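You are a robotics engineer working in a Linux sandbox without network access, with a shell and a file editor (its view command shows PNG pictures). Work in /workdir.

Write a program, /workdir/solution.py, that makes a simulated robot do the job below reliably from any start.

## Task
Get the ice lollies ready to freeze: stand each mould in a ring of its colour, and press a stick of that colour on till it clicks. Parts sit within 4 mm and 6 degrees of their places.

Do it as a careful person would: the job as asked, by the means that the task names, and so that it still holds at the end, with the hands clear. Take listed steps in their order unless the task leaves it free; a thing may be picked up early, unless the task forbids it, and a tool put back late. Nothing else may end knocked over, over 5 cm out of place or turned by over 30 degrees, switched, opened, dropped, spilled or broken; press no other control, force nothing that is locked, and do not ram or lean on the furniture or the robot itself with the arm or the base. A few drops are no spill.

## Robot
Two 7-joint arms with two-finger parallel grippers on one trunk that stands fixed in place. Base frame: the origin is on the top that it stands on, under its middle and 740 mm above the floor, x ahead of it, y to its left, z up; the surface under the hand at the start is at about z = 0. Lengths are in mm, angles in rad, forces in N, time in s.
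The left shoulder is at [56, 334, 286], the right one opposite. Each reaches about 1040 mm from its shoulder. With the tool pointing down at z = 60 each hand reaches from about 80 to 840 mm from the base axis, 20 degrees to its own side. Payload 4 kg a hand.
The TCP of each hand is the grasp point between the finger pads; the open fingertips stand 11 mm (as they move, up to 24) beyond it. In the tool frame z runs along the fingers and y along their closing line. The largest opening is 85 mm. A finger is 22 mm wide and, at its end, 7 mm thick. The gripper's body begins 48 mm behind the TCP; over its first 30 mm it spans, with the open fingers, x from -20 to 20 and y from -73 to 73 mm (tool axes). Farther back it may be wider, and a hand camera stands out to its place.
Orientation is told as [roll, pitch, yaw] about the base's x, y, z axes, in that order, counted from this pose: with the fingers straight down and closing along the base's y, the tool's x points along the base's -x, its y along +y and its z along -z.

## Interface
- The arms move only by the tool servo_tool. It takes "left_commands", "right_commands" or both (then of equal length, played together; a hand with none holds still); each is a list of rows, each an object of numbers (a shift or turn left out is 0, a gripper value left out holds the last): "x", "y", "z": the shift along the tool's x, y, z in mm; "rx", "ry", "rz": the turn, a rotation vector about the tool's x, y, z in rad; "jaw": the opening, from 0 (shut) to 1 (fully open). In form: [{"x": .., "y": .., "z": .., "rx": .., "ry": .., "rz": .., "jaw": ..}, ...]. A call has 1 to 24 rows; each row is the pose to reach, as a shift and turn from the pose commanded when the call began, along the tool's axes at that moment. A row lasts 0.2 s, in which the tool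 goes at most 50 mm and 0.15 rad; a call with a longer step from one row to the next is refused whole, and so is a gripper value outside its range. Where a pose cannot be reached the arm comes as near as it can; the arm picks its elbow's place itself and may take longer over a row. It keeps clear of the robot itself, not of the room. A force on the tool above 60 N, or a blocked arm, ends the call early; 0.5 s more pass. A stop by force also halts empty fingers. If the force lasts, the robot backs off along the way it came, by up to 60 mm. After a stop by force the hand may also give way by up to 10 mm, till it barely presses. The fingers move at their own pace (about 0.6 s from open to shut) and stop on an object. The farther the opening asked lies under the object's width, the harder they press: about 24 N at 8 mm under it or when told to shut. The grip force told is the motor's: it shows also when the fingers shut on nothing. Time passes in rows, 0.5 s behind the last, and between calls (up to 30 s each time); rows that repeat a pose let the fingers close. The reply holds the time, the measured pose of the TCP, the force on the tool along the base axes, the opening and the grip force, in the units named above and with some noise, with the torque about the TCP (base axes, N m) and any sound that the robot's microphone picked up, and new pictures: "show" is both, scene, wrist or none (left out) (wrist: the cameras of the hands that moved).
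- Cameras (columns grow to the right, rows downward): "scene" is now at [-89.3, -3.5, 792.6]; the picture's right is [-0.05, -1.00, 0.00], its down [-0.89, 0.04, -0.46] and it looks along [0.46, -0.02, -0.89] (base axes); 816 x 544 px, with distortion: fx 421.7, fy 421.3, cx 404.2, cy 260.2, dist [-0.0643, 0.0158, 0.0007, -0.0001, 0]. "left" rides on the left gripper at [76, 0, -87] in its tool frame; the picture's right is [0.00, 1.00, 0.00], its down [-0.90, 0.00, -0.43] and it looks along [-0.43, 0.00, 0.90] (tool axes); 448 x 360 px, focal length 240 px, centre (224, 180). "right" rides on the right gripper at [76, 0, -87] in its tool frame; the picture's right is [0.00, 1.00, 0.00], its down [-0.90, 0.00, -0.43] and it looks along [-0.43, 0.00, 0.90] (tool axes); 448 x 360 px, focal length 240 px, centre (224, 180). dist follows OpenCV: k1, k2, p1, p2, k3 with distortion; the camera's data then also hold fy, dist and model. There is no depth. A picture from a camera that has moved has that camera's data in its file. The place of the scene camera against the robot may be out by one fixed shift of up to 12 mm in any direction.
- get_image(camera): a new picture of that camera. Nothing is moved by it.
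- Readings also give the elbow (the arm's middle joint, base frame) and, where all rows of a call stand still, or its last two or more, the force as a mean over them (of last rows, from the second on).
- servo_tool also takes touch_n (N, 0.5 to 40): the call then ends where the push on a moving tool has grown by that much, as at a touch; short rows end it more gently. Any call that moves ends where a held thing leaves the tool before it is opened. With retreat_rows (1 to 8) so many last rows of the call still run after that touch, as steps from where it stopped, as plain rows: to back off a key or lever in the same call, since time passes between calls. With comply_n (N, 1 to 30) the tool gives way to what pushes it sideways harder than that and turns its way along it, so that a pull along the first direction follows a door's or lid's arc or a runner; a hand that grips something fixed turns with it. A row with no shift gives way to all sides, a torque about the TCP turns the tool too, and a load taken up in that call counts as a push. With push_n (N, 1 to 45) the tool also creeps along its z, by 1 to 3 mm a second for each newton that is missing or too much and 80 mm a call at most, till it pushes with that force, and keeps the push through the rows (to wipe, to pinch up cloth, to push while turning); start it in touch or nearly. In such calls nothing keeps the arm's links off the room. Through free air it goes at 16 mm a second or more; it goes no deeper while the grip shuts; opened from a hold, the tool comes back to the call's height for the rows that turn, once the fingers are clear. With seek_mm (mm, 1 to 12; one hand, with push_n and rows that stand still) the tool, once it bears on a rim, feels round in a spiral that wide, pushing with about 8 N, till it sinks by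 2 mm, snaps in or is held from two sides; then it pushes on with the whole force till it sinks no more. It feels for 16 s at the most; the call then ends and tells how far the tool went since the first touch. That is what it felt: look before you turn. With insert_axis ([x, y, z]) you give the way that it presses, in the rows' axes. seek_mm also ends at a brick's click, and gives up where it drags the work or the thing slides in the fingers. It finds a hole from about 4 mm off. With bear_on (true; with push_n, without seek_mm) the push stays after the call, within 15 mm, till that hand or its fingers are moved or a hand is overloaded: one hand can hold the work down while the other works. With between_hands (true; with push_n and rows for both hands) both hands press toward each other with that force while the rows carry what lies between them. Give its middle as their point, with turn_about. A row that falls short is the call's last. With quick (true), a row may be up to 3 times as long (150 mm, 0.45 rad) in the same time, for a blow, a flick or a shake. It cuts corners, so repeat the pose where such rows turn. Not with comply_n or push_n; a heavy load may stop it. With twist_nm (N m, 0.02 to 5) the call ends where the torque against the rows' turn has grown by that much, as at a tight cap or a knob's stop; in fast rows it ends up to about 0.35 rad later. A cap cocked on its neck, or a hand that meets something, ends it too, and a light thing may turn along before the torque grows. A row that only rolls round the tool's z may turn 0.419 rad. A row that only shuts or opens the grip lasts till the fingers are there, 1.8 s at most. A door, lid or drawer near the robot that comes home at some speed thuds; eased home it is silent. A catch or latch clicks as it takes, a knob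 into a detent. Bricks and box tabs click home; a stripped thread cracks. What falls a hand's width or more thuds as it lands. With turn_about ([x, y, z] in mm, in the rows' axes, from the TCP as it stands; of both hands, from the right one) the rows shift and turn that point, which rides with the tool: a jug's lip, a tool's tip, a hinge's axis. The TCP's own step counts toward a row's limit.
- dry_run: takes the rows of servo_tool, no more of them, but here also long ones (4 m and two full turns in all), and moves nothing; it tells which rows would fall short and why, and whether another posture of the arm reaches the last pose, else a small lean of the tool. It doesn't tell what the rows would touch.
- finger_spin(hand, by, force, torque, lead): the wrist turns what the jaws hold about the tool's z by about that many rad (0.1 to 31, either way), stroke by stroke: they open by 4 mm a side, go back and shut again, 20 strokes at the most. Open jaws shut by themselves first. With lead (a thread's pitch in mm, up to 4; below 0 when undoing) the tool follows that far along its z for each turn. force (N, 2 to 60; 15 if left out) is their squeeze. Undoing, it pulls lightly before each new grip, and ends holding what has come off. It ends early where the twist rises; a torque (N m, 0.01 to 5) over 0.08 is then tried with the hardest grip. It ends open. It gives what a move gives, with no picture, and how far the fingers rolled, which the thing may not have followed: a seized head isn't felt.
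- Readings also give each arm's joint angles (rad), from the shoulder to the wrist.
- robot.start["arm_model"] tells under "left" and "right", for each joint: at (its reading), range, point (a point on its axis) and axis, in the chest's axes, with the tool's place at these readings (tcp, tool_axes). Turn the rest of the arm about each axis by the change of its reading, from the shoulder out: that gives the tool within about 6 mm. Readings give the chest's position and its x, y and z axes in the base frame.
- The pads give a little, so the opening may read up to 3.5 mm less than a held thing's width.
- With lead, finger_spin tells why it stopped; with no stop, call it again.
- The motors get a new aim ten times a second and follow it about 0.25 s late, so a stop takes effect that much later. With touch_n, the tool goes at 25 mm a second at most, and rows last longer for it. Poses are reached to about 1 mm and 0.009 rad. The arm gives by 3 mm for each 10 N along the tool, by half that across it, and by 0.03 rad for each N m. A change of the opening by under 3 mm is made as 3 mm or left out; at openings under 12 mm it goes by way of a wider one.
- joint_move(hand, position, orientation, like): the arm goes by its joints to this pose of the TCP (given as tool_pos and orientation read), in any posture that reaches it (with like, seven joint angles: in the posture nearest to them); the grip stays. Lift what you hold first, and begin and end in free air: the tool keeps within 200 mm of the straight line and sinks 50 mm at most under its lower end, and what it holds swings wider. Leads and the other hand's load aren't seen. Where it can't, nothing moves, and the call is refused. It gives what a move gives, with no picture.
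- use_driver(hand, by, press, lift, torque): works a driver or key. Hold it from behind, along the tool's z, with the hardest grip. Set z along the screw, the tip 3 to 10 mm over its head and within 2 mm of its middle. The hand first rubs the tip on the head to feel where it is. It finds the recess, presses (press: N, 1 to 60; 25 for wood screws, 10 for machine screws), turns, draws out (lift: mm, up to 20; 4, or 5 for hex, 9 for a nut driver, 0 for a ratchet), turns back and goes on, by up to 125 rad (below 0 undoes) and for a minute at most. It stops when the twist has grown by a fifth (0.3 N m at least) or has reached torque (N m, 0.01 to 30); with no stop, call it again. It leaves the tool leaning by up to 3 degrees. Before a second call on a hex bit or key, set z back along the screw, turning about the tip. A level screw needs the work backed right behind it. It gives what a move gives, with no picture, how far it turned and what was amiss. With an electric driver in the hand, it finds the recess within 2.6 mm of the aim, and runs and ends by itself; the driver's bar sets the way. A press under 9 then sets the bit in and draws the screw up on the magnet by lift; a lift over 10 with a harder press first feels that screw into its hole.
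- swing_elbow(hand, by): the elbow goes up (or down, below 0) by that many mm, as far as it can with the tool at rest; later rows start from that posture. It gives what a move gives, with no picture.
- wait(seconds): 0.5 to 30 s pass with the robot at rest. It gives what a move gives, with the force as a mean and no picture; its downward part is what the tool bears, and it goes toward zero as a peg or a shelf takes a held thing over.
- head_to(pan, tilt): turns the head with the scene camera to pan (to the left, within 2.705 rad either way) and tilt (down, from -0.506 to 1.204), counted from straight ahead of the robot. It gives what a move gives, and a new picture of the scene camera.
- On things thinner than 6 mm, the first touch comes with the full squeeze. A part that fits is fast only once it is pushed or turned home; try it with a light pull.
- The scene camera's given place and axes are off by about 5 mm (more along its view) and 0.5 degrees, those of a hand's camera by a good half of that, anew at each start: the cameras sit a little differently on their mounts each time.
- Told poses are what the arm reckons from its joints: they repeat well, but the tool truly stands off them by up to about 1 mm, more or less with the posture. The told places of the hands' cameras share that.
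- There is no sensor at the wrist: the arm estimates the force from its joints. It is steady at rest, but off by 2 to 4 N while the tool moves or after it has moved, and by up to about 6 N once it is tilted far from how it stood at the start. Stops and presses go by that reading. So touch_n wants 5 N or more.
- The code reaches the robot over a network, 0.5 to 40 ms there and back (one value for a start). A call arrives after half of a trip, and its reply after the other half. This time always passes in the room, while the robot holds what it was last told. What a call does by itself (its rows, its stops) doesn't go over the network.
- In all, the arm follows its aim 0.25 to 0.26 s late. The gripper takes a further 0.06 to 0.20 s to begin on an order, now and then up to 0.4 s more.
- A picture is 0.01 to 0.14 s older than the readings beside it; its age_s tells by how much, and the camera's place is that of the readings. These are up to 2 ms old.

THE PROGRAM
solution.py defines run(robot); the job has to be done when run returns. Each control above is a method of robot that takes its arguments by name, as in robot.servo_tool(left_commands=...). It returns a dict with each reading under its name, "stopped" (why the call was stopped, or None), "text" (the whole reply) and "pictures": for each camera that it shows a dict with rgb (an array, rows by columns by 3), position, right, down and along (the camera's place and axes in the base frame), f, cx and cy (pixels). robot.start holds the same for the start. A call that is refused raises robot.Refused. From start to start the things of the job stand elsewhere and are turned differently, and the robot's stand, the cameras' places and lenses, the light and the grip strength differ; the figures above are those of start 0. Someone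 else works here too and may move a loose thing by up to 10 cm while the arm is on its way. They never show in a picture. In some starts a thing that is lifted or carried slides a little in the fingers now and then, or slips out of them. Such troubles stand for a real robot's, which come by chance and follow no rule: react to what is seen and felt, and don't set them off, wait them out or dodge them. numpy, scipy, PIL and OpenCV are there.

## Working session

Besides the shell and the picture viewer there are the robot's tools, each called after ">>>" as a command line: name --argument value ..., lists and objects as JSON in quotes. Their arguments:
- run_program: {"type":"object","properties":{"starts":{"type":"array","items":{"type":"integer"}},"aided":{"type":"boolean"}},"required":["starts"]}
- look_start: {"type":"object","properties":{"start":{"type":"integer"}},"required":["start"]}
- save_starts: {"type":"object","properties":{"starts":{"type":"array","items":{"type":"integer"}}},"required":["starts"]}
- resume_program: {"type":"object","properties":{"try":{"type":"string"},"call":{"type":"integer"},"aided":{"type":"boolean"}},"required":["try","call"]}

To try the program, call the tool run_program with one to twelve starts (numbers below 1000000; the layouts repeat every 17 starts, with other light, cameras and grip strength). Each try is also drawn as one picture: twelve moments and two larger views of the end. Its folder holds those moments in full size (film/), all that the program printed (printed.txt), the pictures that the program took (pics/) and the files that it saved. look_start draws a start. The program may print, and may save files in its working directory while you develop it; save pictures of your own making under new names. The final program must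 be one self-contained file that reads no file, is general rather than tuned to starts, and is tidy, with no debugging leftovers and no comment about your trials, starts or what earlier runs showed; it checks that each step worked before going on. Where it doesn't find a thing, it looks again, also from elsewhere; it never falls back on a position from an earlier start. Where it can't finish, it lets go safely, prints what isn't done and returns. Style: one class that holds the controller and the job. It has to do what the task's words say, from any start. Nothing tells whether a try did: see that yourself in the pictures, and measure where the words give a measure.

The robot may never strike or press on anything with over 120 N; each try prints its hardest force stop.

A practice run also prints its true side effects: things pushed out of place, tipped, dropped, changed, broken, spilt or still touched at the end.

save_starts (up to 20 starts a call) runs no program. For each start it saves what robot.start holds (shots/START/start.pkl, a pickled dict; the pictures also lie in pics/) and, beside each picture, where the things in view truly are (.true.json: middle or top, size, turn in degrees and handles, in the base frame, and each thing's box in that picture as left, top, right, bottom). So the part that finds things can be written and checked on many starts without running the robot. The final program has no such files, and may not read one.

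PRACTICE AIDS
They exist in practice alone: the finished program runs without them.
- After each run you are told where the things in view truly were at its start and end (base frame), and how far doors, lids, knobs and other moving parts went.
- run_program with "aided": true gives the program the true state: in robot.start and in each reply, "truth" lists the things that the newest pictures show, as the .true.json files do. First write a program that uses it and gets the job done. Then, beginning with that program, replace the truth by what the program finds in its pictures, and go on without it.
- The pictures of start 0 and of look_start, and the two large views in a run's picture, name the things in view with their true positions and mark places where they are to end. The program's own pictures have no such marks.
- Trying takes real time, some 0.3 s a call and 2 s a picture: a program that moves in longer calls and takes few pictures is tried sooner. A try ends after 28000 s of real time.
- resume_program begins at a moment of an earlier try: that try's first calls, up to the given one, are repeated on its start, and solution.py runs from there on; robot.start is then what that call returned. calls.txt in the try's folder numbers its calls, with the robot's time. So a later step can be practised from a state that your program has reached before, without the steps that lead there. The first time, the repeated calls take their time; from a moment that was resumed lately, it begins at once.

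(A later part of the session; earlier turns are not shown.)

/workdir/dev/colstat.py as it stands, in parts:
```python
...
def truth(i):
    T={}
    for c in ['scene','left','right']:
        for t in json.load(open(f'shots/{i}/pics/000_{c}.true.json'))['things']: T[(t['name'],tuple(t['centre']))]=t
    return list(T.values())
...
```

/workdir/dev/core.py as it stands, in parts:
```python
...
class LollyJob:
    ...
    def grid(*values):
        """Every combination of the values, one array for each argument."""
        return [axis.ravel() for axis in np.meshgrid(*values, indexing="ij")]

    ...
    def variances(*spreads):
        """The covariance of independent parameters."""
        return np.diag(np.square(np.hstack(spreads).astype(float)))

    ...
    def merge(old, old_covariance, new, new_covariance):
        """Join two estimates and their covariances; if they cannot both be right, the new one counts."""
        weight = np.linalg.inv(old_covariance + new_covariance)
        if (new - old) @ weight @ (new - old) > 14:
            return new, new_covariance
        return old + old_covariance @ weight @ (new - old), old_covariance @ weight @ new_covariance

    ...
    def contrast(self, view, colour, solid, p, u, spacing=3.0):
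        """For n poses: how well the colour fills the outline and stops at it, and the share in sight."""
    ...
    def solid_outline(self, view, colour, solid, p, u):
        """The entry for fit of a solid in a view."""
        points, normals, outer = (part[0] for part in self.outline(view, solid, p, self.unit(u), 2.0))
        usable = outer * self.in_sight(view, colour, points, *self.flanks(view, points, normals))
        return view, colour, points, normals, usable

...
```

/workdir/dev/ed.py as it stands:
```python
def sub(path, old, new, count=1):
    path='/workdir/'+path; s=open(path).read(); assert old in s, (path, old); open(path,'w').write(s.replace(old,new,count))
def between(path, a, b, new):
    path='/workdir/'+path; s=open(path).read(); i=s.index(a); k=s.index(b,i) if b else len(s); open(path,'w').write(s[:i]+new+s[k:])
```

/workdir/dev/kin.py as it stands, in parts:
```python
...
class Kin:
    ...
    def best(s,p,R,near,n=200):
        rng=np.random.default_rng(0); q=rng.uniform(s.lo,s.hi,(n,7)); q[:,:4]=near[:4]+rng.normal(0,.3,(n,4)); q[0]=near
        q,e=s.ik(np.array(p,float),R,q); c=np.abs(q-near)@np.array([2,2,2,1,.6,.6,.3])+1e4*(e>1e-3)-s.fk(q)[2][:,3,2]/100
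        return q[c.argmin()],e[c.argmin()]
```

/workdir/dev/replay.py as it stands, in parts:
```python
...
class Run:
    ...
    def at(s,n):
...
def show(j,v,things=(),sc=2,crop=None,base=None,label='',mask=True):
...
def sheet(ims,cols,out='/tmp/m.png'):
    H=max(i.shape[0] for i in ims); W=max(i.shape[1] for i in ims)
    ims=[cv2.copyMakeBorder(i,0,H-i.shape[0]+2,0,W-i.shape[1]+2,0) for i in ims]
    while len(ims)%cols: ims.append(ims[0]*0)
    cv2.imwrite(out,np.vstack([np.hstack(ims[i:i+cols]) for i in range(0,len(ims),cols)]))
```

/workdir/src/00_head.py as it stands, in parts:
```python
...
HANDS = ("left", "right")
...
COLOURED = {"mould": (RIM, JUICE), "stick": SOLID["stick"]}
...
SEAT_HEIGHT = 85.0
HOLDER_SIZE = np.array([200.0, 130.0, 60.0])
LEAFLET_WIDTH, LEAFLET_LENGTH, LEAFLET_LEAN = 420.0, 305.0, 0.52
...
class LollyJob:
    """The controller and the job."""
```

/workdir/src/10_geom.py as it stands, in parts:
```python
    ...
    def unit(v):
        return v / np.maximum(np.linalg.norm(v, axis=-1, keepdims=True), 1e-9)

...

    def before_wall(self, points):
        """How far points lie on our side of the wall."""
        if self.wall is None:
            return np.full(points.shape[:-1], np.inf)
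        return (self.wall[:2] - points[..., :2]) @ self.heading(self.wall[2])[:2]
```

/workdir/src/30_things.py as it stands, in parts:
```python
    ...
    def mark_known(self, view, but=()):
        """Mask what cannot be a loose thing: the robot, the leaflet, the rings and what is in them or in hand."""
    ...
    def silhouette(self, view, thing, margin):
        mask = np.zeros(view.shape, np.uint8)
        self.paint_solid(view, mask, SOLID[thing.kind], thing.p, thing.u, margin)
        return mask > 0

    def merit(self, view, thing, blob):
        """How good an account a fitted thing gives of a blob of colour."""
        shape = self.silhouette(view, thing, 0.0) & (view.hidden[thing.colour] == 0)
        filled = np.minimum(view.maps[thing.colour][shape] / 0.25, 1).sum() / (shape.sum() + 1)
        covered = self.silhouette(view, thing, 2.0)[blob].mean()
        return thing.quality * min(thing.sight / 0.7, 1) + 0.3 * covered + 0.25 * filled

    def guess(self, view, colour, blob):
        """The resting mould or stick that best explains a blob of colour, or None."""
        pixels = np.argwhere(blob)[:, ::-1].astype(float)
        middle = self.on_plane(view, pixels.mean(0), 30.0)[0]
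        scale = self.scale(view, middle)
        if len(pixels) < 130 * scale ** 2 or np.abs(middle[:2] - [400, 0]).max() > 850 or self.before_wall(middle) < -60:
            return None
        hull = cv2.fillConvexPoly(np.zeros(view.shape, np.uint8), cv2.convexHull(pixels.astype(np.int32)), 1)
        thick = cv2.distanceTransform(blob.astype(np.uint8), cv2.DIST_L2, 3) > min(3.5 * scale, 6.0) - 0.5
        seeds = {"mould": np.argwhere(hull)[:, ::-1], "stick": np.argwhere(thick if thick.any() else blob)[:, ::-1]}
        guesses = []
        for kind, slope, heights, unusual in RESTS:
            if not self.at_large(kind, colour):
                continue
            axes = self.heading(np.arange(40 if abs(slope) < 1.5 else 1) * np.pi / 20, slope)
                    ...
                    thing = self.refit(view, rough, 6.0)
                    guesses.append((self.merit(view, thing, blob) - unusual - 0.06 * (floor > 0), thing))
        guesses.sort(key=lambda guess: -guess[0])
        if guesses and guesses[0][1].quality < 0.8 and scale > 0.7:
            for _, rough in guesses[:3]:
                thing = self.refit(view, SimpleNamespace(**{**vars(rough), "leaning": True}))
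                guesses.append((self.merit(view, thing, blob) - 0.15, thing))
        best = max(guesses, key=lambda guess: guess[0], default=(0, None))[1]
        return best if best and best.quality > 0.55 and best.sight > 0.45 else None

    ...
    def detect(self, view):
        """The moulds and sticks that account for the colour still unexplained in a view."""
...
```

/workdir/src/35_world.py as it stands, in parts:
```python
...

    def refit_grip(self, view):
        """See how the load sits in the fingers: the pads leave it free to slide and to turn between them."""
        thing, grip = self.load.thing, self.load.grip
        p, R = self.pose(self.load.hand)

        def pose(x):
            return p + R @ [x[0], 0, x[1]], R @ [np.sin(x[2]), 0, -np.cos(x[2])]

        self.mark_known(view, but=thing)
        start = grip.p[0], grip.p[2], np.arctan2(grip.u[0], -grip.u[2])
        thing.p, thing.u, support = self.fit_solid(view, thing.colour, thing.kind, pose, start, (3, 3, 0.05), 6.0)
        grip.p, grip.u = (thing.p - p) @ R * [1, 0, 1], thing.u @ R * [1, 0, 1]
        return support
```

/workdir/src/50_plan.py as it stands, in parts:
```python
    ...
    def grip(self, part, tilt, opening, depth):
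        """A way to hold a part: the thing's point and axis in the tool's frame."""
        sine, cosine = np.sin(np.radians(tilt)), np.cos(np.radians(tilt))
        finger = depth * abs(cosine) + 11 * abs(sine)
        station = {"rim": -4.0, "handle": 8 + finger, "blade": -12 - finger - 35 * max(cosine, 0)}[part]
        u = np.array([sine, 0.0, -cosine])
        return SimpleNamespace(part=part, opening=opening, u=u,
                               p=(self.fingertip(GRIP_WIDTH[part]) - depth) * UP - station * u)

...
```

View /tmp/m1.png

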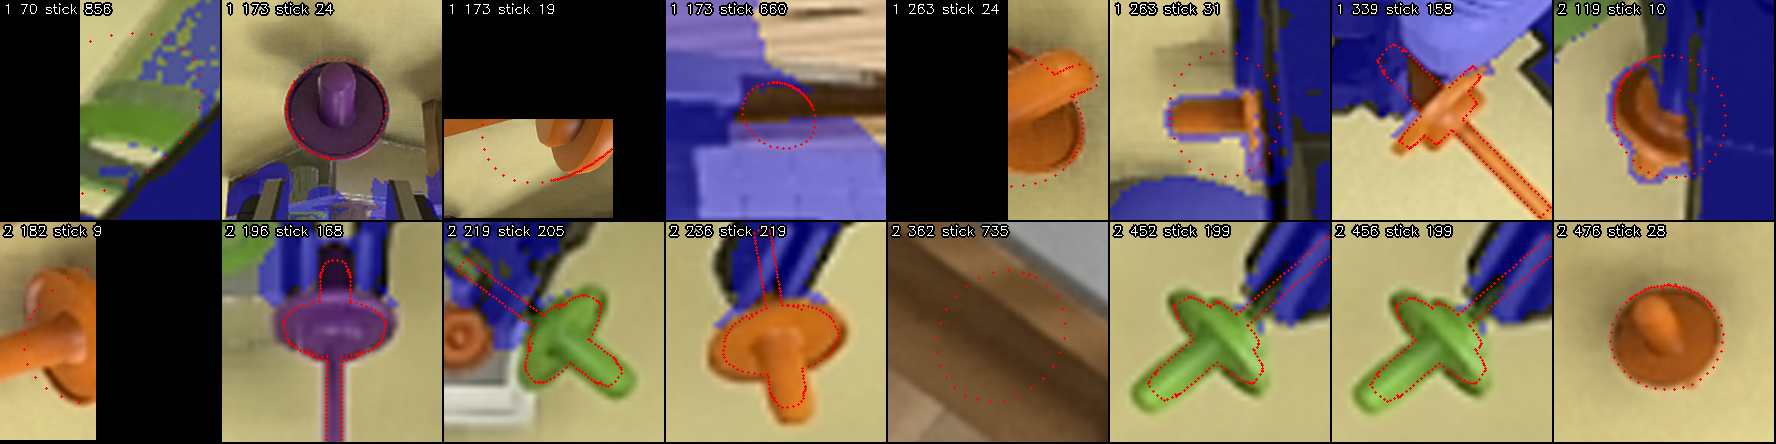

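View /tmp/m.png

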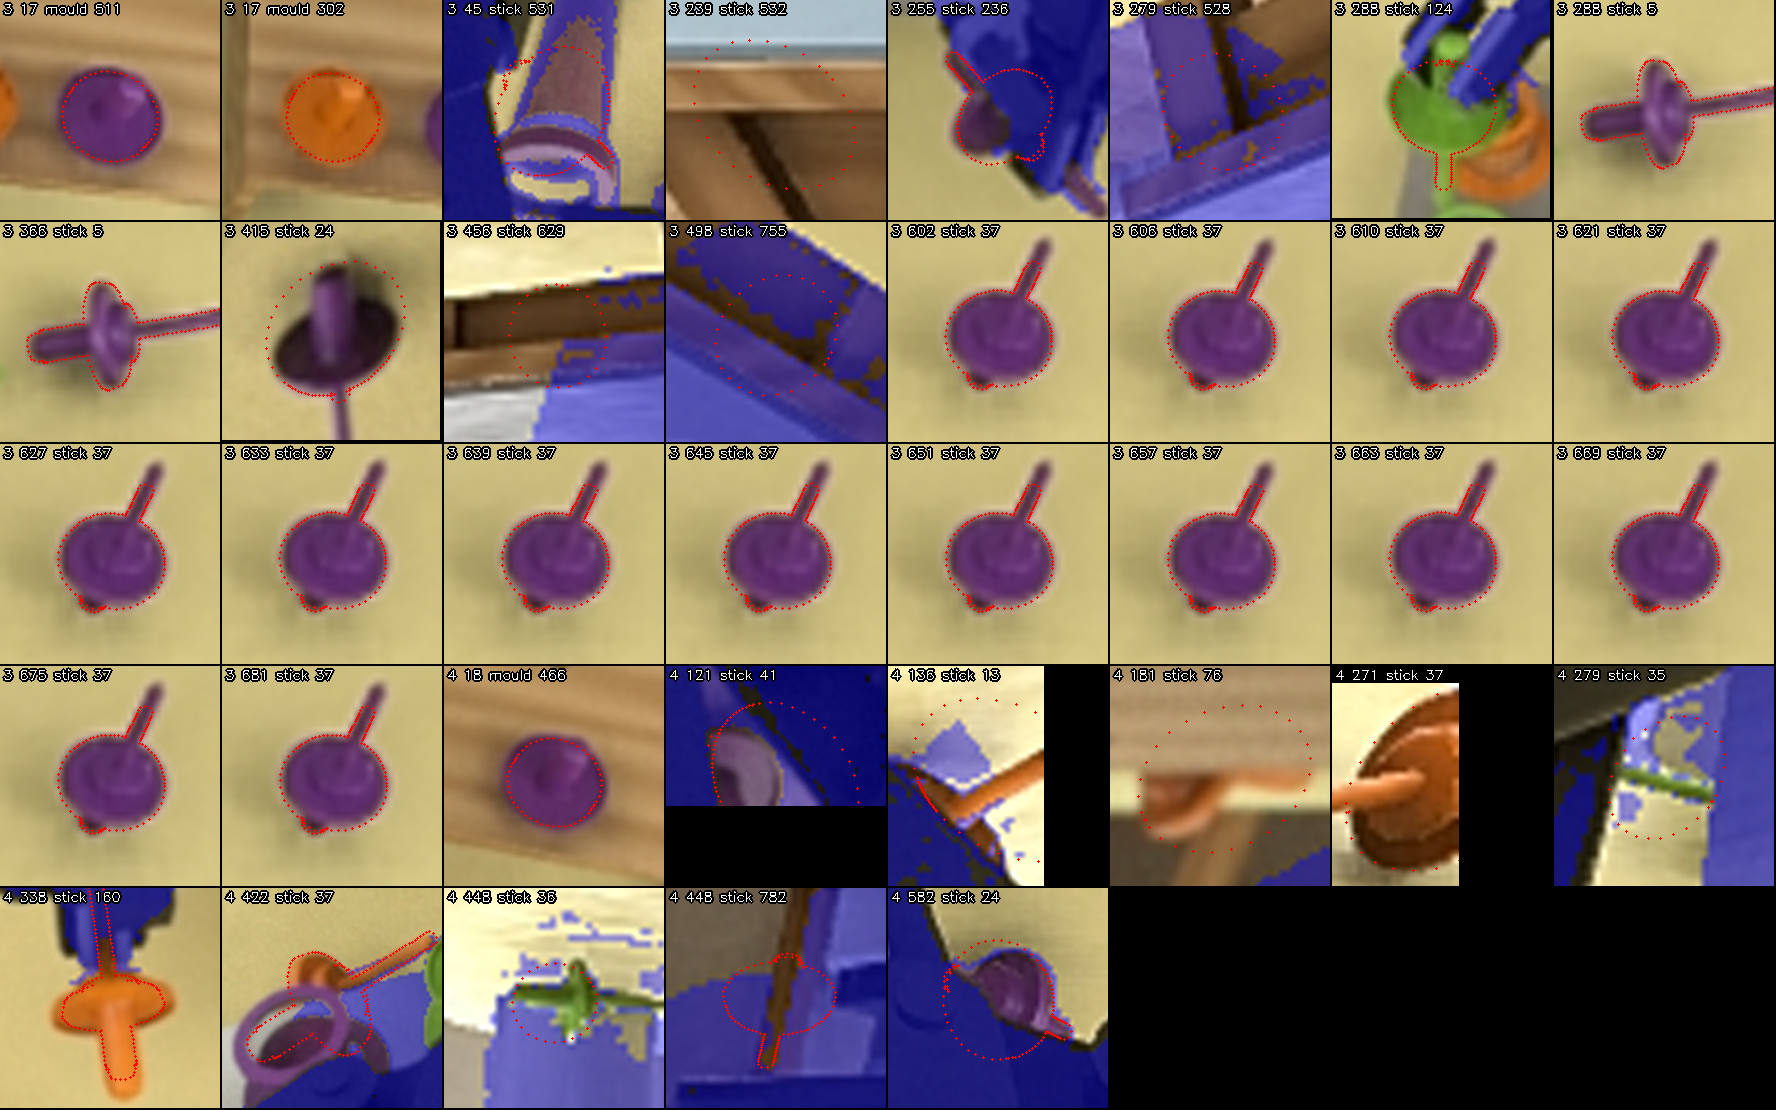

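```bash
cd /workdir; cat > /tmp/a.py <<'E'
import sys; sys.path.insert(0,'dev')
from replay import *
for d,n in (('009_start3',17),('009_start3',602),('009_start3',288)):
    r=Run(d); j,v,T=r.at(n)
    for t in T:
        if t['name']=='stick holder': print(t, j.holder); j.holder=np.array([*t['centre'][:2],np.radians(t['yaw'])])
    j.mark_known(v)
    m=LollyJob.merit
    def merit(view,thing,blob):
        x=m(j,view,thing,blob)
        if thing.colour=='purple' and thing.p[1]<-150:
            shape=j.silhouette(view,thing,-0.5*thing.grain)
            print(thing.kind,thing.p.round(),thing.u.round(2),'q%.2f s%.2f merit %.2f'%(thing.quality,thing.sight,x),'cov %.2f fill %.2f'%(shape[blob].mean(),np.minimum(view.maps['purple'][shape]/.25,1).mean()),blob.sum(),shape.sum())
        return x
    j.merit=merit
    F=j.detect(v)
E
python3 /tmp/a.py
```

```text
mould [ 253. -213.   80.] [0. 0. 1.] q0.90 s1.00 merit 1.39 cov 0.81 fill 0.77 310 366
stick [ 277. -218.   23.] [ 0.28 -0.96 -0.01] q0.45 s0.81 merit 0.92 cov 0.63 fill 0.82 310 254
stick [ 283. -233.   22.] [-0.77  0.54  0.34] q0.58 s1.00 merit 1.11 cov 0.81 fill 0.95 310 270
stick [ 277. -229.   23.] [ 0.72 -0.53 -0.45] q0.65 s1.00 merit 1.19 cov 0.84 fill 0.95 310 281
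mould [ 283. -247.   20.] [ 0.21 -0.97  0.09] q0.37 s0.82 merit 0.83 cov 0.78 fill 0.63 310 439
stick [ 274. -227.   37.] [-0.  0. -1.] q0.70 s1.00 merit 1.23 cov 0.88 fill 0.96 310 289
{'name': 'stick holder', 'centre': [291.0, -214.0, 30.0], 'size': [200.0, 130.0, 60.0], 'yaw': -88.0, 'tilt': 0, 'foot_top_z': [0.0, 60.0]} [ 290.  -210.     1.6]
stick [ 515. -210.   23.] [-0.94  0.34  0.02] q0.78 s1.00 merit 1.32 cov 0.91 fill 0.99 218 220
stick [ 511. -209.   22.] [-0.9   0.33  0.28] q0.90 s1.00 merit 1.44 cov 0.96 fill 1.00 218 226
stick [ 508. -208.   22.] [ 0.85 -0.27 -0.45] q0.74 s1.00 merit 1.26 cov 0.93 fill 0.99 218 229
stick [ 502. -205.   37.] [-0. -0. -1.] q0.91 s1.00 merit 1.45 cov 0.99 fill 1.00 218 238
{'name': 'stick holder', 'centre': [291.0, -214.0, 30.0], 'size': [200.0, 130.0, 60.0], 'yaw': -88.0, 'tilt': 0, 'foot_top_z': [0.0, 60.0]} [ 290.  -210.     1.6]
stick [ 449. -172.   23.] [-0.31  0.95 -0.04] q0.89 s1.00 merit 1.43 cov 0.99 fill 1.00 168 212
stick [ 448. -167.   22.] [-0.48  0.82  0.3 ] q0.76 s1.00 merit 1.25 cov 0.90 fill 0.89 168 236
stick [ 449. -172.   22.] [-0.03  0.89 -0.46] q0.89 s1.00 merit 1.44 cov 1.00 fill 1.00 168 206
stick [ 439. -177.   37.] [ 0.  0. -1.] q0.30 s1.00 merit 0.69 cov 0.65 fill 0.68 168 248
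```

```bash
cd /workdir; python3 - <<'E'
import sys; sys.path.insert(0,'/workdir/dev')
from ed import *
between('src/30_things.py','        shape = self.silhouette(view, thing, 0.0) & (view.hidden','    def guess','''        shape = self.silhouette(view, thing, -0.5 * thing.grain) & (view.hidden[thing.colour] == 0)
        filled = np.minimum(view.maps[thing.colour][shape] / 0.25, 1).sum() / (shape.sum() + 1)
        return thing.quality * min(thing.sight / 0.75, 1) + 0.3 * shape[blob].mean() + 0.25 * filled

''')
sub('src/30_things.py','''        if len(pixels) < 130 * scale ** 2 or np.abs(middle[:2] - [400, 0]).max() > 850 or self.before_wall(middle) < -60:
''','''        if len(pixels) < 130 * scale ** 2 or self.unit(view.eye - middle)[2] < 0.42 or not self.on_table(middle, -60):
''')
sub('src/30_things.py','return best if best and best.quality > 0.55 and best.sight > 0.45 else None','return best if best and best.quality * min(best.sight / 0.75, 1) > 0.68 else None')
sub('src/10_geom.py','''    def before_wall(''','''    def on_table(self, points, margin):
        return (np.abs(points[..., :2] - TABLE_MIDDLE) < TABLE_SIZE / 2 - margin).all(-1) & (self.before_wall(points) > margin)

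    def before_wall(''')
sub('src/00_head.py','HOLDER_SIZE = ','TABLE_MIDDLE, TABLE_SIZE = np.array([410.0, 0.0]), np.array([1000.0, 1400.0])\nHOLDER_SIZE = ')
s=open('/workdir/dev/bench_detect.py').read()
s=s.replace("        j,v,T=r.at(n)\n","        j,v,T=r.at(n)\n        if j.holder is None or not j.load and max(j.state[h+'_grasp_force'] for h in HANDS)>5: continue\n")
open('/workdir/dev/bench_detect.py','w').write(s)
E
dev/build.sh; python3 dev/bench_detect.py 3 009_start1 009_start2 > /tmp/o1.txt &  cd /workdir; python3 dev/bench_detect.py 3 009_start3 009_start4 | grep -v "scene BAD purple stick \[ 51"; wait; cat /tmp/o1.txt
python3 - <<'E'
import sys; sys.path.insert(0,'/workdir/dev')
import os; os.chdir('/workdir')
from colstat import truth
import numpy as np
P=np.array([t['centre'][:2] for i in range(77) for t in truth(i) if t['name'][-5:] in('mould','stick')])
print(P.min(0),P.max(0))
E
```

```text
009_start3 229 right BAD orange stick [ 200. -657.   22.] [0.2  0.93 0.31] q0.74 s0.73 g2.7  err 521.3 72
009_start3 271 right MISS purple lolly stick [449.0, -184.0, 27.0] step 0.03 sight 0.70 g1.1
009_start3 335 left BAD purple stick [ 450. -173.   23.] [-0.26  0.96 -0.07] q0.89 s0.97 g1.7  err 4.8 -24
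009_start3 369 left MISS green lolly stick [437.0, -82.0, 23.0] step 0.04 sight 0.99 g2.8
009_start3 369 left MISS purple lolly stick [449.0, -184.0, 27.0] step 0.08 sight 0.78 g3.3
009_start3 416 left MISS purple lolly stick [457.0, -293.0, 27.0] step 0.20 sight 1.00 g2.5
009_start3 546 right BAD purple stick [ 490. -160.   22.] [ 0.56 -0.69 -0.46] q0.73 s0.82 g2.1  err 39.3 -1
009_start3 614 left MISS purple lolly stick [501.0, -206.0, 49.0] step 0.85 sight 0.99 g1.4
009_start4 186 right MISS orange lolly stick [144.0, 41.0, 23.0] step 0.60 sight 1.00 g2.5
009_start4 186 right MISS green lolly stick [124.0, -220.0, 23.0] step 0.66 sight 0.97 g2.1
009_start4 277 left MISS orange lolly stick [144.0, 41.0, 23.0] step 0.85 sight 1.00 g2.7
009_start4 288 right MISS purple lolly stick [496.0, 399.0, 23.0] step 0.13 sight 0.98 g2.5
009_start4 447 left MISS green lolly stick [121.0, -223.0, 23.0] step 0.29 sight 0.85 g3.7
009_start4 450 left MISS green lolly stick [121.0, -223.0, 23.0] step 0.26 sight 0.87 g3.7
009_start4 588 right MISS green lolly stick [121.0, -223.0, 23.0] step 0.22 sight 0.72 g2.0
scene stick 118 q [0.89 0.91 0.91 0.92] err [ 1.81  2.95 37.48] lean 0.0
scene mould 29 q [0.9  0.9  0.91 0.92] err [1.4  2.27 2.42] lean 0.0
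wrist far stick 94 q [0.86 0.91 0.92 0.93] err [  1.57   2.42 521.31] lean 0.0
wrist far mould 13 q [0.78 0.87 0.89 0.92] err [1.48 3.02 3.58] lean 0.0
wrist near stick 10 q [0.82 0.89 0.91 0.93] err [1.59 2.28 2.9 ] lean 0.0
009_start1 45 left BAD green stick [121. 364.  22.] [-0.49  0.75 -0.45] q0.74 s0.76 g1.8  err 751.2 117
009_start1 132 right BAD purple stick [ 159. -180.   22.] [-0.67 -0.59 -0.45] q0.73 s0.72 g1.3  err 23.2 27
009_start1 167 right MISS orange lolly stick [31.0, -156.0, 23.0] step 0.83 sight 0.96 g1.9
009_start1 178 right MISS purple lolly stick [151.0, -190.0, 23.0] step 0.63 sight 0.73 g1.8
009_start1 178 right MISS orange lolly stick [31.0, -156.0, 23.0] step 0.84 sight 1.00 g2.2
009_start1 213 right MISS orange lolly stick [31.0, -156.0, 23.0] step 0.86 sight 0.90 g1.9
009_start1 222 left BAD green stick [ 252. -377.   83.] [ 0.16 -0.89 -0.43] q0.86 s0.77 g1.3  err 36.1 116
009_start2 72 left BAD green stick [95. 28. 22.] [-0.84 -0.38 -0.38] q0.81 s0.74 g2.1  err 381.3 23
009_start2 282 left MISS green lolly stick [178.0, -342.0, 23.0] step 0.68 sight 1.00 g2.7
009_start2 282 left MISS orange lolly stick [217.0, -93.0, 23.0] step 0.82 sight 0.82 g2.0
009_start2 373 right MISS purple lolly stick [144.0, -181.0, 23.0] step 0.85 sight 1.00 g0.7
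009_start2 412 left MISS purple lolly stick [236.0, 247.0, 18.0] step 0.15 sight 0.93 g2.1
009_start2 449 right MISS purple lolly stick [236.0, 247.0, 18.0] step -0.00 sight 0.89 g3.3
009_start2 455 right MISS purple lolly stick [236.0, 247.0, 18.0] step 0.00 sight 0.88 g3.3
009_start2 479 left BAD orange stick [447. 344.  23.] [ 0.33  0.82 -0.48] q0.95 s1.00 g1.6  err 26.5 47
scene stick 52 q [0.85 0.89 0.91 0.92] err [1.16 1.77 1.79] lean 0.0
scene mould 15 q [0.86 0.9  0.91 0.92] err [0.69 1.53 1.57] lean 0.0
wrist far stick 56 q [0.79 0.89 0.92 0.93] err [  1.35   3.83 751.2 ] lean 0.0
wrist far mould 17 q [0.87 0.89 0.92 0.92] err [2.76 4.1  5.44] lean 0.0
wrist near stick 11 q [0.89 0.9  0.91 0.94] err [1.68 1.87 1.97] lean 0.0
wrist near mould 6 q [0.9  0.91 0.91 0.92] err [1.02 1.37 1.41] lean 0.0
[  31. -574.] [817. 508.]
```

```bash
cd /workdir; python3 - <<'E'
import sys; sys.path.insert(0,'/workdir/dev')
from ed import *
sub('src/30_things.py','[2] < 0.42','[2] < 0.55')
between('src/35_world.py','    def refit_grip',None,'''    def refit_grip(self, view):
        """See how the load sits in the fingers, which leave it free to slide and to turn; False if it is not seen."""
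        load, (p, R) = self.load, self.pose(self.load.hand)
        colour, solid, grip = load.thing.colour, COLOURED[load.thing.kind], load.grip

        def pose(x):
            shift, angle = x[..., :1] * R[:, 0] + x[..., 1:2] * R[:, 2], x[..., 2:]
            u = np.sin(angle) * R[:, 0] - np.cos(angle) * R[:, 2]
            return p + shift - grip.station * u, u

        def fit(start):
            x, covariance, support = self.fit(lambda x: [self.solid_outline(view, colour, solid, *pose(x))], start,
                                              self.variances(4.0, 4.0, 0.08), 5.0)
            step, sight = self.contrast(view, colour, solid, *pose(x))
            return (support + step[0]) / 2 * min(sight[0] / 0.3, 1), x, covariance

        self.mark_known(view, but=[load.thing])
        known = np.append((grip.p + grip.station * grip.u)[::2], np.arctan2(grip.u[0], -grip.u[2]))
        quality, x, covariance = fit(known)
        if quality < 0.8:
            slides = np.arange(-16.0, 17.0, 3.2)
            changes = np.column_stack(self.grid(slides, slides, np.sinh(np.linspace(-2.3, 2.3, 25)) / 3.2))
            step, sight = self.contrast(view, colour, solid, *pose(known + changes), 5.0)
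            size = np.linalg.norm(changes / [20.0, 20.0, 1.0], axis=1)
            others = [fit(known + changes[k]) for k in np.argsort(0.1 * size - step * np.minimum(sight / 0.3, 1))[:4]]
            quality, x, covariance = max([(quality, x, covariance)] + [other for other in others
                                         if other[0] > max(quality + 0.08, 0.65)], key=lambda fitted: fitted[0])
        if quality < 0.55:
            return False
        x, load.covariance = self.merge(known, load.covariance + self.variances(0.4, 0.4, 0.006), x, covariance)
        load.thing.p, load.thing.u = pose(x)
        grip.p, grip.u = (load.thing.p - p) @ R, load.thing.u @ R
        return True
''')
sub('src/50_plan.py','SimpleNamespace(part=part, opening=opening, u=u,','SimpleNamespace(part=part, opening=opening, station=station, u=u,')
E
dev/build.sh
cat > dev/bench_grip.py <<'E'
import sys; sys.path.insert(0,'dev')
from replay import *; import time, collections
rng=np.random.default_rng(1); S=collections.defaultdict(list); ims=[]
for d in sys.argv[1:]:
    r=Run(d); nominal=None
    for n in sorted(r.R):
        if n and any('jaw' in row for k in r.K[n][1].values() if isinstance(k,list) for row in k if isinstance(row,dict)): nominal=None
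        if n not in r.views or 'load' not in r.R[n]: continue
        j,v,T=r.at(n); L=j.load; g=L.grip; p,R=j.pose(L.hand)
        if nominal is None: nominal=g.p.copy(),g.u.copy()
        T=[t for t in T if t['name']==L.thing.colour+' lolly '+L.thing.kind]
        if not T: continue
        t=min(T,key=lambda t:np.linalg.norm(t['centre']-p)); off=40 if L.thing.kind=='mould' else 11.5
        def err(): return np.append(((p+R@(g.p-off*g.u)-t['centre'])@R)[::2],np.degrees(np.arccos(np.clip((R@g.u)[2],-1,1)))-t['tilt'])
        g.p,g.u=nominal; b=np.arctan2(g.u[0],-g.u[2]); g.station=-g.p[0]/g.u[0] if abs(g.u[0])>.1 else (-4 if g.part=='rim' else 20)
        e0=err(); key=(g.part,int(np.sign(round(np.degrees(b)/40))))
        for mode in('still','slid','turned'):
            g.p,g.u=nominal; L.covariance=j.variances(1.2,1.2,.02)
            if mode!='still':
                c=g.p+g.station*g.u; a=rng.uniform(0,7); bb=b
                if mode=='slid': c=c+rng.uniform(5,11)*np.array([np.cos(a),0,np.sin(a)])
                else: bb=b+rng.choice([-1,1])*rng.uniform(.12,.5)
                g.u=np.array([np.sin(bb),0,-np.cos(bb)]); g.p=c-g.station*g.u
            t0=time.time(); ok=j.refit_grip(v); e=err(); S[key+(mode,)].append([ok,*e,*e0,time.time()-t0])
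            if ok and (np.hypot(*e[:2])>3.5 or abs(e[2])>4) or not ok and mode=='still':
                print(d,n,key,round(np.degrees(b)),mode,ok,e.round(1),e0.round(1))
                L.thing.p,L.thing.u=p+R@g.p,R@g.u
                o=j.solid_outline(v,L.thing.colour,COLOURED[L.thing.kind],L.thing.p,L.thing.u)
                ims.append(show(j,v,[o[2][o[4]>.5]],1,(p,130),label='%s %d %s %s'%(d[-1],n,mode,ok),mask=False))
np.set_printoptions(precision=1,suppress=True)
for k in sorted(S):
    X=np.array(S[k],float); Y=X[X[:,0]>0]
    print(k,len(X),'seen',len(Y),*(('mean',Y[:,1:4].mean(0),'sd',Y[:,1:4].std(0),'| nominal',Y[:,4:7].mean(0),Y[:,4:7].std(0)) if len(Y) else ()),'t %.2f'%X[:,7].mean())
if ims: sheet(ims[:28],7)
E
python3 dev/bench_grip.py 009_start1 009_start2 009_start3 009_start4 | tail -100
```

```text
009_start4 102 ('rim', 0) 0 turned True [-33.2  -0.8  44.9] [-1.2 -0.1 -0.7]
009_start4 119 ('rim', 0) 15 still True [-15.   -0.9  18.1] [-0.8 -0.2 -0.9]
009_start4 119 ('rim', 0) 15 slid True [-21.9  -4.7  30.1] [-0.8 -0.2 -0.9]
009_start4 119 ('rim', 0) 15 turned True [-11.3  -2.2  15.1] [-0.8 -0.2 -0.9]
009_start4 121 ('rim', 0) 15 still True [-19.   -8.5  32.2] [-1.1 -0.4  0.2]
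009_start4 121 ('rim', 0) 15 slid True [-18.2  -8.6  31.4] [-1.1 -0.4  0.2]
009_start4 121 ('rim', 0) 15 turned True [-19.1  -8.6  32.4] [-1.1 -0.4  0.2]
009_start4 124 ('rim', 0) 15 slid True [-17.8  -9.2  31.1] [-0.9 -0.1 -0.9]
009_start4 124 ('rim', 0) 15 turned True [-17.  -10.   31.2] [-0.9 -0.1 -0.9]
009_start4 141 ('rim', 0) -15 still True [-30.5 -14.   50. ] [-1.8  1.3  0.1]
009_start4 141 ('rim', 0) -15 slid True [-28.3 -17.5  50.2] [-1.8  1.3  0.1]
009_start4 141 ('rim', 0) -15 turned True [-30.2 -14.8  50.3] [-1.8  1.3  0.1]
009_start4 143 ('rim', 0) -15 still True [-29.3  -6.   61.7] [-1.1  1.5  0.1]
009_start4 143 ('rim', 0) -15 slid True [-21.2 -27.7  51.2] [-1.1  1.5  0.1]
009_start4 143 ('rim', 0) -15 turned True [-30.8 -13.3  50.8] [-1.1  1.5  0.1]
009_start4 146 ('rim', 0) -15 still True [-35.4  -1.2  62. ] [-1.5  1.6  0.1]
009_start4 146 ('rim', 0) -15 slid True [-35.7  -0.9  62. ] [-1.5  1.6  0.1]
009_start4 146 ('rim', 0) -15 turned True [-35.3  -1.1  61.8] [-1.5  1.6  0.1]
009_start4 170 ('handle', 0) 0 turned True [ 0.8  4.8 10. ] [-1.5 -1.3  0.3]
009_start4 257 ('handle', -1) -60 slid True [-3.7  5.3  0.7] [-2.  -2.3  0.1]
009_start4 260 ('handle', -1) -60 turned True [ 1.2 -1.1  5. ] [-1.8 -1.6  0. ]
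009_start4 278 ('handle', -1) -30 slid True [-2.3  3.2  0.1] [-0.5 -1.   2.6]
009_start4 278 ('handle', -1) -30 turned True [2.4 0.4 8.7] [-0.5 -1.   2.6]
009_start4 279 ('handle', -1) -30 turned True [1.1 0.8 4. ] [ 0.4 -1.5  2.6]
009_start4 296 ('handle', 1) 60 slid True [ 6.1 -3.5 -2.3] [-1.6  1.4 -1.6]
009_start4 296 ('handle', 1) 60 turned True [-1.9 -0.9  4.7] [-1.6  1.4 -1.6]
009_start4 315 ('handle', -1) -45 slid True [-1.7  3.8  0.3] [-0.2 -0.7  1.5]
009_start4 315 ('handle', -1) -45 turned True [-2.   3.9 -0.2] [-0.2 -0.7  1.5]
009_start4 316 ('handle', -1) -45 slid True [-1.7  3.6  0.2] [-0.2 -0.7  1.5]
009_start4 316 ('handle', -1) -45 turned True [-1.7  3.3 -0.1] [-0.2 -0.7  1.5]
009_start4 317 ('handle', -1) -45 turned True [-3.7  6.4 -4.2] [-0.2 -0.7  1.5]
009_start4 318 ('handle', -1) -45 slid True [-2.1  4.7  0.8] [-0.2 -0.7  1.5]
009_start4 337 ('blade', 1) 110 turned True [-1.4 -0.5  9.3] [-0.4 -0.6  0.8]
009_start4 376 ('blade', -1) -85 still True [ 3.3 -7.9  5. ] [-1.5 -0.1 -2.1]
009_start4 376 ('blade', -1) -85 slid True [ 2.4 -7.2  4.6] [-1.5 -0.1 -2.1]
009_start4 376 ('blade', -1) -85 turned True [ 4.5 -8.9  5.4] [-1.5 -0.1 -2.1]
009_start4 378 ('blade', -1) -85 slid True [ 2.6 -6.5  4.5] [-1.5 -0.1 -2.1]
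009_start4 378 ('blade', -1) -85 turned True [ 3.  -7.3  5. ] [-1.5 -0.1 -2.1]
009_start4 380 ('blade', -1) -85 still True [ 2.9 -7.2  5. ] [-1.5 -0.1 -2.1]
009_start4 380 ('blade', -1) -85 slid True [ 2.9 -6.7  4.6] [-1.5 -0.1 -2.1]
009_start4 380 ('blade', -1) -85 turned True [ 3.  -7.2  5.1] [-1.5 -0.1 -2.1]
009_start4 382 ('blade', -1) -85 still True [ 3.6 -7.7  5.2] [-1.5 -0.1 -2.1]
009_start4 382 ('blade', -1) -85 slid True [ 3.4 -7.6  5.1] [-1.5 -0.1 -2.1]
009_start4 382 ('blade', -1) -85 turned True [ 3.6 -7.8  5.2] [-1.5 -0.1 -2.1]
009_start4 407 ('handle', 1) 72 slid True [-12.4 -13.7  -9.5] [-2.   1.  -2.3]
009_start4 407 ('handle', 1) 72 turned True [  8.8  18.6 -52.6] [-2.   1.  -2.3]
009_start4 410 ('handle', 1) 72 slid True [  6.4  -1.4 -10.7] [-1.7  1.1 -3.5]
009_start4 410 ('handle', 1) 72 turned True [  6.7   3.3 -23. ] [-1.7  1.1 -3.5]
009_start4 411 ('handle', 1) 72 slid True [  5.1   0.2 -10.3] [-1.7  1.1 -3.5]
009_start4 414 ('handle', 1) 72 still True [14.5  9.4 27.2] [-1.5  1.9 -2.6]
009_start4 414 ('handle', 1) 72 slid True [ 4.4 26.5 26.1] [-1.5  1.9 -2.6]
009_start4 414 ('handle', 1) 72 turned True [ 3.9 25.1 20.8] [-1.5  1.9 -2.6]
009_start4 415 ('handle', 1) 72 still True [14.5  9.4 26.8] [-1.5  1.9 -2.6]
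009_start4 415 ('handle', 1) 72 slid True [ 4.5 26.5 26. ] [-1.5  1.9 -2.6]
009_start4 415 ('handle', 1) 72 turned True [ 6.  22.9 23.5] [-1.5  1.9 -2.6]
009_start4 419 ('handle', 1) 72 slid True [-10.6   2.3   0.9] [-1.9  2.5 -0.6]
009_start4 422 ('handle', 1) 72 still True [10.3 14.  43.4] [-1.6  1.7 -1. ]
009_start4 422 ('handle', 1) 72 slid True [ 7.8 18.6 43.6] [-1.6  1.7 -1. ]
009_start4 422 ('handle', 1) 72 turned True [ 8.2 16.  39.1] [-1.6  1.7 -1. ]
009_start4 426 ('handle', 1) 72 turned True [-3.8  1.9  6.4] [-1.3  2.4 -0.8]
009_start4 428 ('handle', 1) 72 slid True [10.3  9.4 37.2] [-1.5  2.9 -0.7]
009_start4 431 ('handle', 1) 72 still True [ 9.  15.4 42.2] [-1.6  1.9 -0.9]
009_start4 431 ('handle', 1) 72 slid True [ 9.5 14.8 43.1] [-1.6  1.9 -0.9]
009_start4 431 ('handle', 1) 72 turned True [10.1 15.6 47.4] [-1.6  1.9 -0.9]
009_start4 447 ('handle', 1) 45 still True [-0.1 -2.8  4.8] [ 0.3 -1.8  4.2]
009_start4 447 ('handle', 1) 45 slid True [  3.8 -11.2  19.9] [ 0.3 -1.8  4.2]
009_start4 447 ('handle', 1) 45 turned True [  4.4  -0.5 -12.8] [ 0.3 -1.8  4.2]
009_start4 448 ('handle', 1) 45 still True [-0.1 -2.7  4.8] [ 0.3 -1.8  4.2]
009_start4 448 ('handle', 1) 45 slid True [-5.6  1.5  3.8] [ 0.3 -1.8  4.2]
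009_start4 448 ('handle', 1) 45 turned True [-2.  -3.9 13.5] [ 0.3 -1.8  4.2]
009_start4 449 ('handle', 1) 45 still True [ 0.  -2.7  4.8] [ 0.3 -1.8  4.2]
009_start4 449 ('handle', 1) 45 slid True [-1.5 -2.7  8.7] [ 0.3 -1.8  4.2]
009_start4 449 ('handle', 1) 45 turned True [  2.3 -10.3  20.9] [ 0.3 -1.8  4.2]
009_start4 450 ('handle', 1) 45 still True [ 0.  -2.6  4.7] [ 0.3 -1.8  4.2]
009_start4 450 ('handle', 1) 45 slid True [ 1.4 -6.7 14.2] [ 0.3 -1.8  4.2]
009_start4 450 ('handle', 1) 45 turned True [  2.4 -10.2  21.1] [ 0.3 -1.8  4.2]
009_start4 468 ('blade', -1) -85 still True [ 3.4 -9.5  5.5] [-1.  -1.7 -1.1]
009_start4 468 ('blade', -1) -85 slid True [-5.1 22.7 13.3] [-1.  -1.7 -1.1]
009_start4 468 ('blade', -1) -85 turned True [  5.2 -11.2   6.3] [-1.  -1.7 -1.1]
('blade', -1, 'slid') 13 seen 13 mean [ 1.1 -2.2  3.7] sd [2.9 8.1 3.8] | nominal [-0.6 -0.1 -2. ] [0.8 0.6 0.4] t 0.17
('blade', -1, 'still') 13 seen 13 mean [ 1.5 -3.5  2. ] sd [2.2 4.5 3.1] | nominal [-0.6 -0.1 -2. ] [0.8 0.6 0.4] t 0.19
('blade', -1, 'turned') 13 seen 13 mean [ 2.5 -5.1  4.8] sd [2.4 4.5 2.3] | nominal [-0.6 -0.1 -2. ] [0.8 0.6 0.4] t 0.28
('blade', 1, 'slid') 13 seen 13 mean [ 0.5  0.4 -0.1] sd [0.8 1.  0.5] | nominal [ 0.1 -0.4 -2. ] [1.  0.3 2.4] t 0.03
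('blade', 1, 'still') 13 seen 13 mean [ 0.4  0.5 -0.4] sd [0.8 0.6 0.8] | nominal [ 0.1 -0.4 -2. ] [1.  0.3 2.4] t 0.03
('blade', 1, 'turned') 13 seen 13 mean [0.2 0.2 1.5] sd [0.7 0.7 3.1] | nominal [ 0.1 -0.4 -2. ] [1.  0.3 2.4] t 0.08
('handle', -1, 'slid') 60 seen 60 mean [-0.5  1.8  0.4] sd [1.3 1.6 1. ] | nominal [ 0.  -0.5  0.7] [0.9 0.9 2.2] t 0.06
('handle', -1, 'still') 60 seen 60 mean [-0.3  1.   0.3] sd [0.6 0.7 1. ] | nominal [ 0.  -0.5  0.7] [0.9 0.9 2.2] t 0.03
('handle', -1, 'turned') 60 seen 60 mean [-1.1  2.2  0.3] sd [2.  2.  3.6] | nominal [ 0.  -0.5  0.7] [0.9 0.9 2.2] t 0.12
('handle', 0, 'slid') 12 seen 12 mean [-0.3 -0.9  4.6] sd [2.5 1.9 9.6] | nominal [-0.3 -0.9  0.1] [0.9 0.4 0.2] t 0.09
('handle', 0, 'still') 12 seen 12 mean [-0.6 -0.9  3.2] sd [1.7 0.9 7.5] | nominal [-0.3 -0.9  0.1] [0.9 0.4 0.2] t 0.09
('handle', 0, 'turned') 12 seen 12 mean [-0.4 -1.6  7.3] sd [ 2.7  3.9 12.1] | nominal [-0.3 -0.9  0.1] [0.9 0.4 0.2] t 0.22
('handle', 1, 'slid') 36 seen 36 mean [ 2.   0.8 12. ] sd [ 5.   9.2 15.6] | nominal [-0.4 -0.   1.3] [1.  1.6 3.1] t 0.18
('handle', 1, 'still') 36 seen 36 mean [2.3 1.2 9.8] sd [ 4.8  5.1 15.3] | nominal [-0.4 -0.   1.3] [1.  1.6 3.1] t 0.14
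('handle', 1, 'turned') 36 seen 36 mean [3.6 1.9 8.3] sd [ 4.4  9.1 22. ] | nominal [-0.4 -0.   1.3] [1.  1.6 3.1] t 0.19
('rim', -1, 'slid') 9 seen 9 mean [-20.3  -6.1  34.2] sd [22.4  9.3 34.1] | nominal [ 0.3  0.2 -0.3] [0.5 0.4 0.6] t 0.19
('rim', -1, 'still') 9 seen 9 mean [-10.5  -3.9  17.6] sd [20.6  6.2 31.5] | nominal [ 0.3  0.2 -0.3] [0.5 0.4 0.6] t 0.17
('rim', -1, 'turned') 9 seen 8 mean [-14.2  -8.3  27.4] sd [18.9  9.4 30.1] | nominal [ 0.3  0.1 -0.4] [0.5 0.4 0.5] t 0.17
('rim', 0, 'slid') 63 seen 63 mean [-25.3  -3.4  36.7] sd [10.7  8.9 14.8] | nominal [-0.7 -0.1 -0.4] [0.9 2.  0.5] t 0.19
('rim', 0, 'still') 63 seen 63 mean [-25.3  -2.   35.4] sd [11.6  7.6 16.4] | nominal [-0.7 -0.1 -0.4] [0.9 2.  0.5] t 0.19
('rim', 0, 'turned') 63 seen 63 mean [-25.4  -3.7  37. ] sd [11.   8.5 14.9] | nominal [-0.7 -0.1 -0.4] [0.9 2.  0.5] t 0.19
```

```bash
cd /workdir; cat > /tmp/a.py <<'E'
import sys; sys.path.insert(0,'dev')
from replay import *
ims=[]
for d,ns in (('009_start4',(102,119,124,141,376,414,447,170)),('009_start1',(31,149))):
    r=Run(d)
    for n in ns:
        j,v,T=r.at(n); L=j.load; g=L.grip; p,R=j.pose(L.hand); t=L.thing; t.p,t.u=p+R@g.p,R@g.u
        j.mark_known(v,but=[t]); o=j.solid_outline(v,t.colour,COLOURED[t.kind],t.p,t.u)
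        s=j.contrast(v,t.colour,COLOURED[t.kind],t.p,t.u)
        ims.append(show(j,v,[o[2][o[4]>.5],o[2][o[4]<=.5]],1.4,(p+R@[0,0,20],125),label='%d step %.2f s%.2f'%(n,s[0][0],s[1][0]),mask=False))
        if len(ims)%3==1 or 1: ims.append(show(j,v,[],1.4,(p+R@[0,0,20],125),base=v.maps[t.colour],mask=False))
sheet(ims,4)
E
python3 /tmp/a.py
```

```text
(no output)
```

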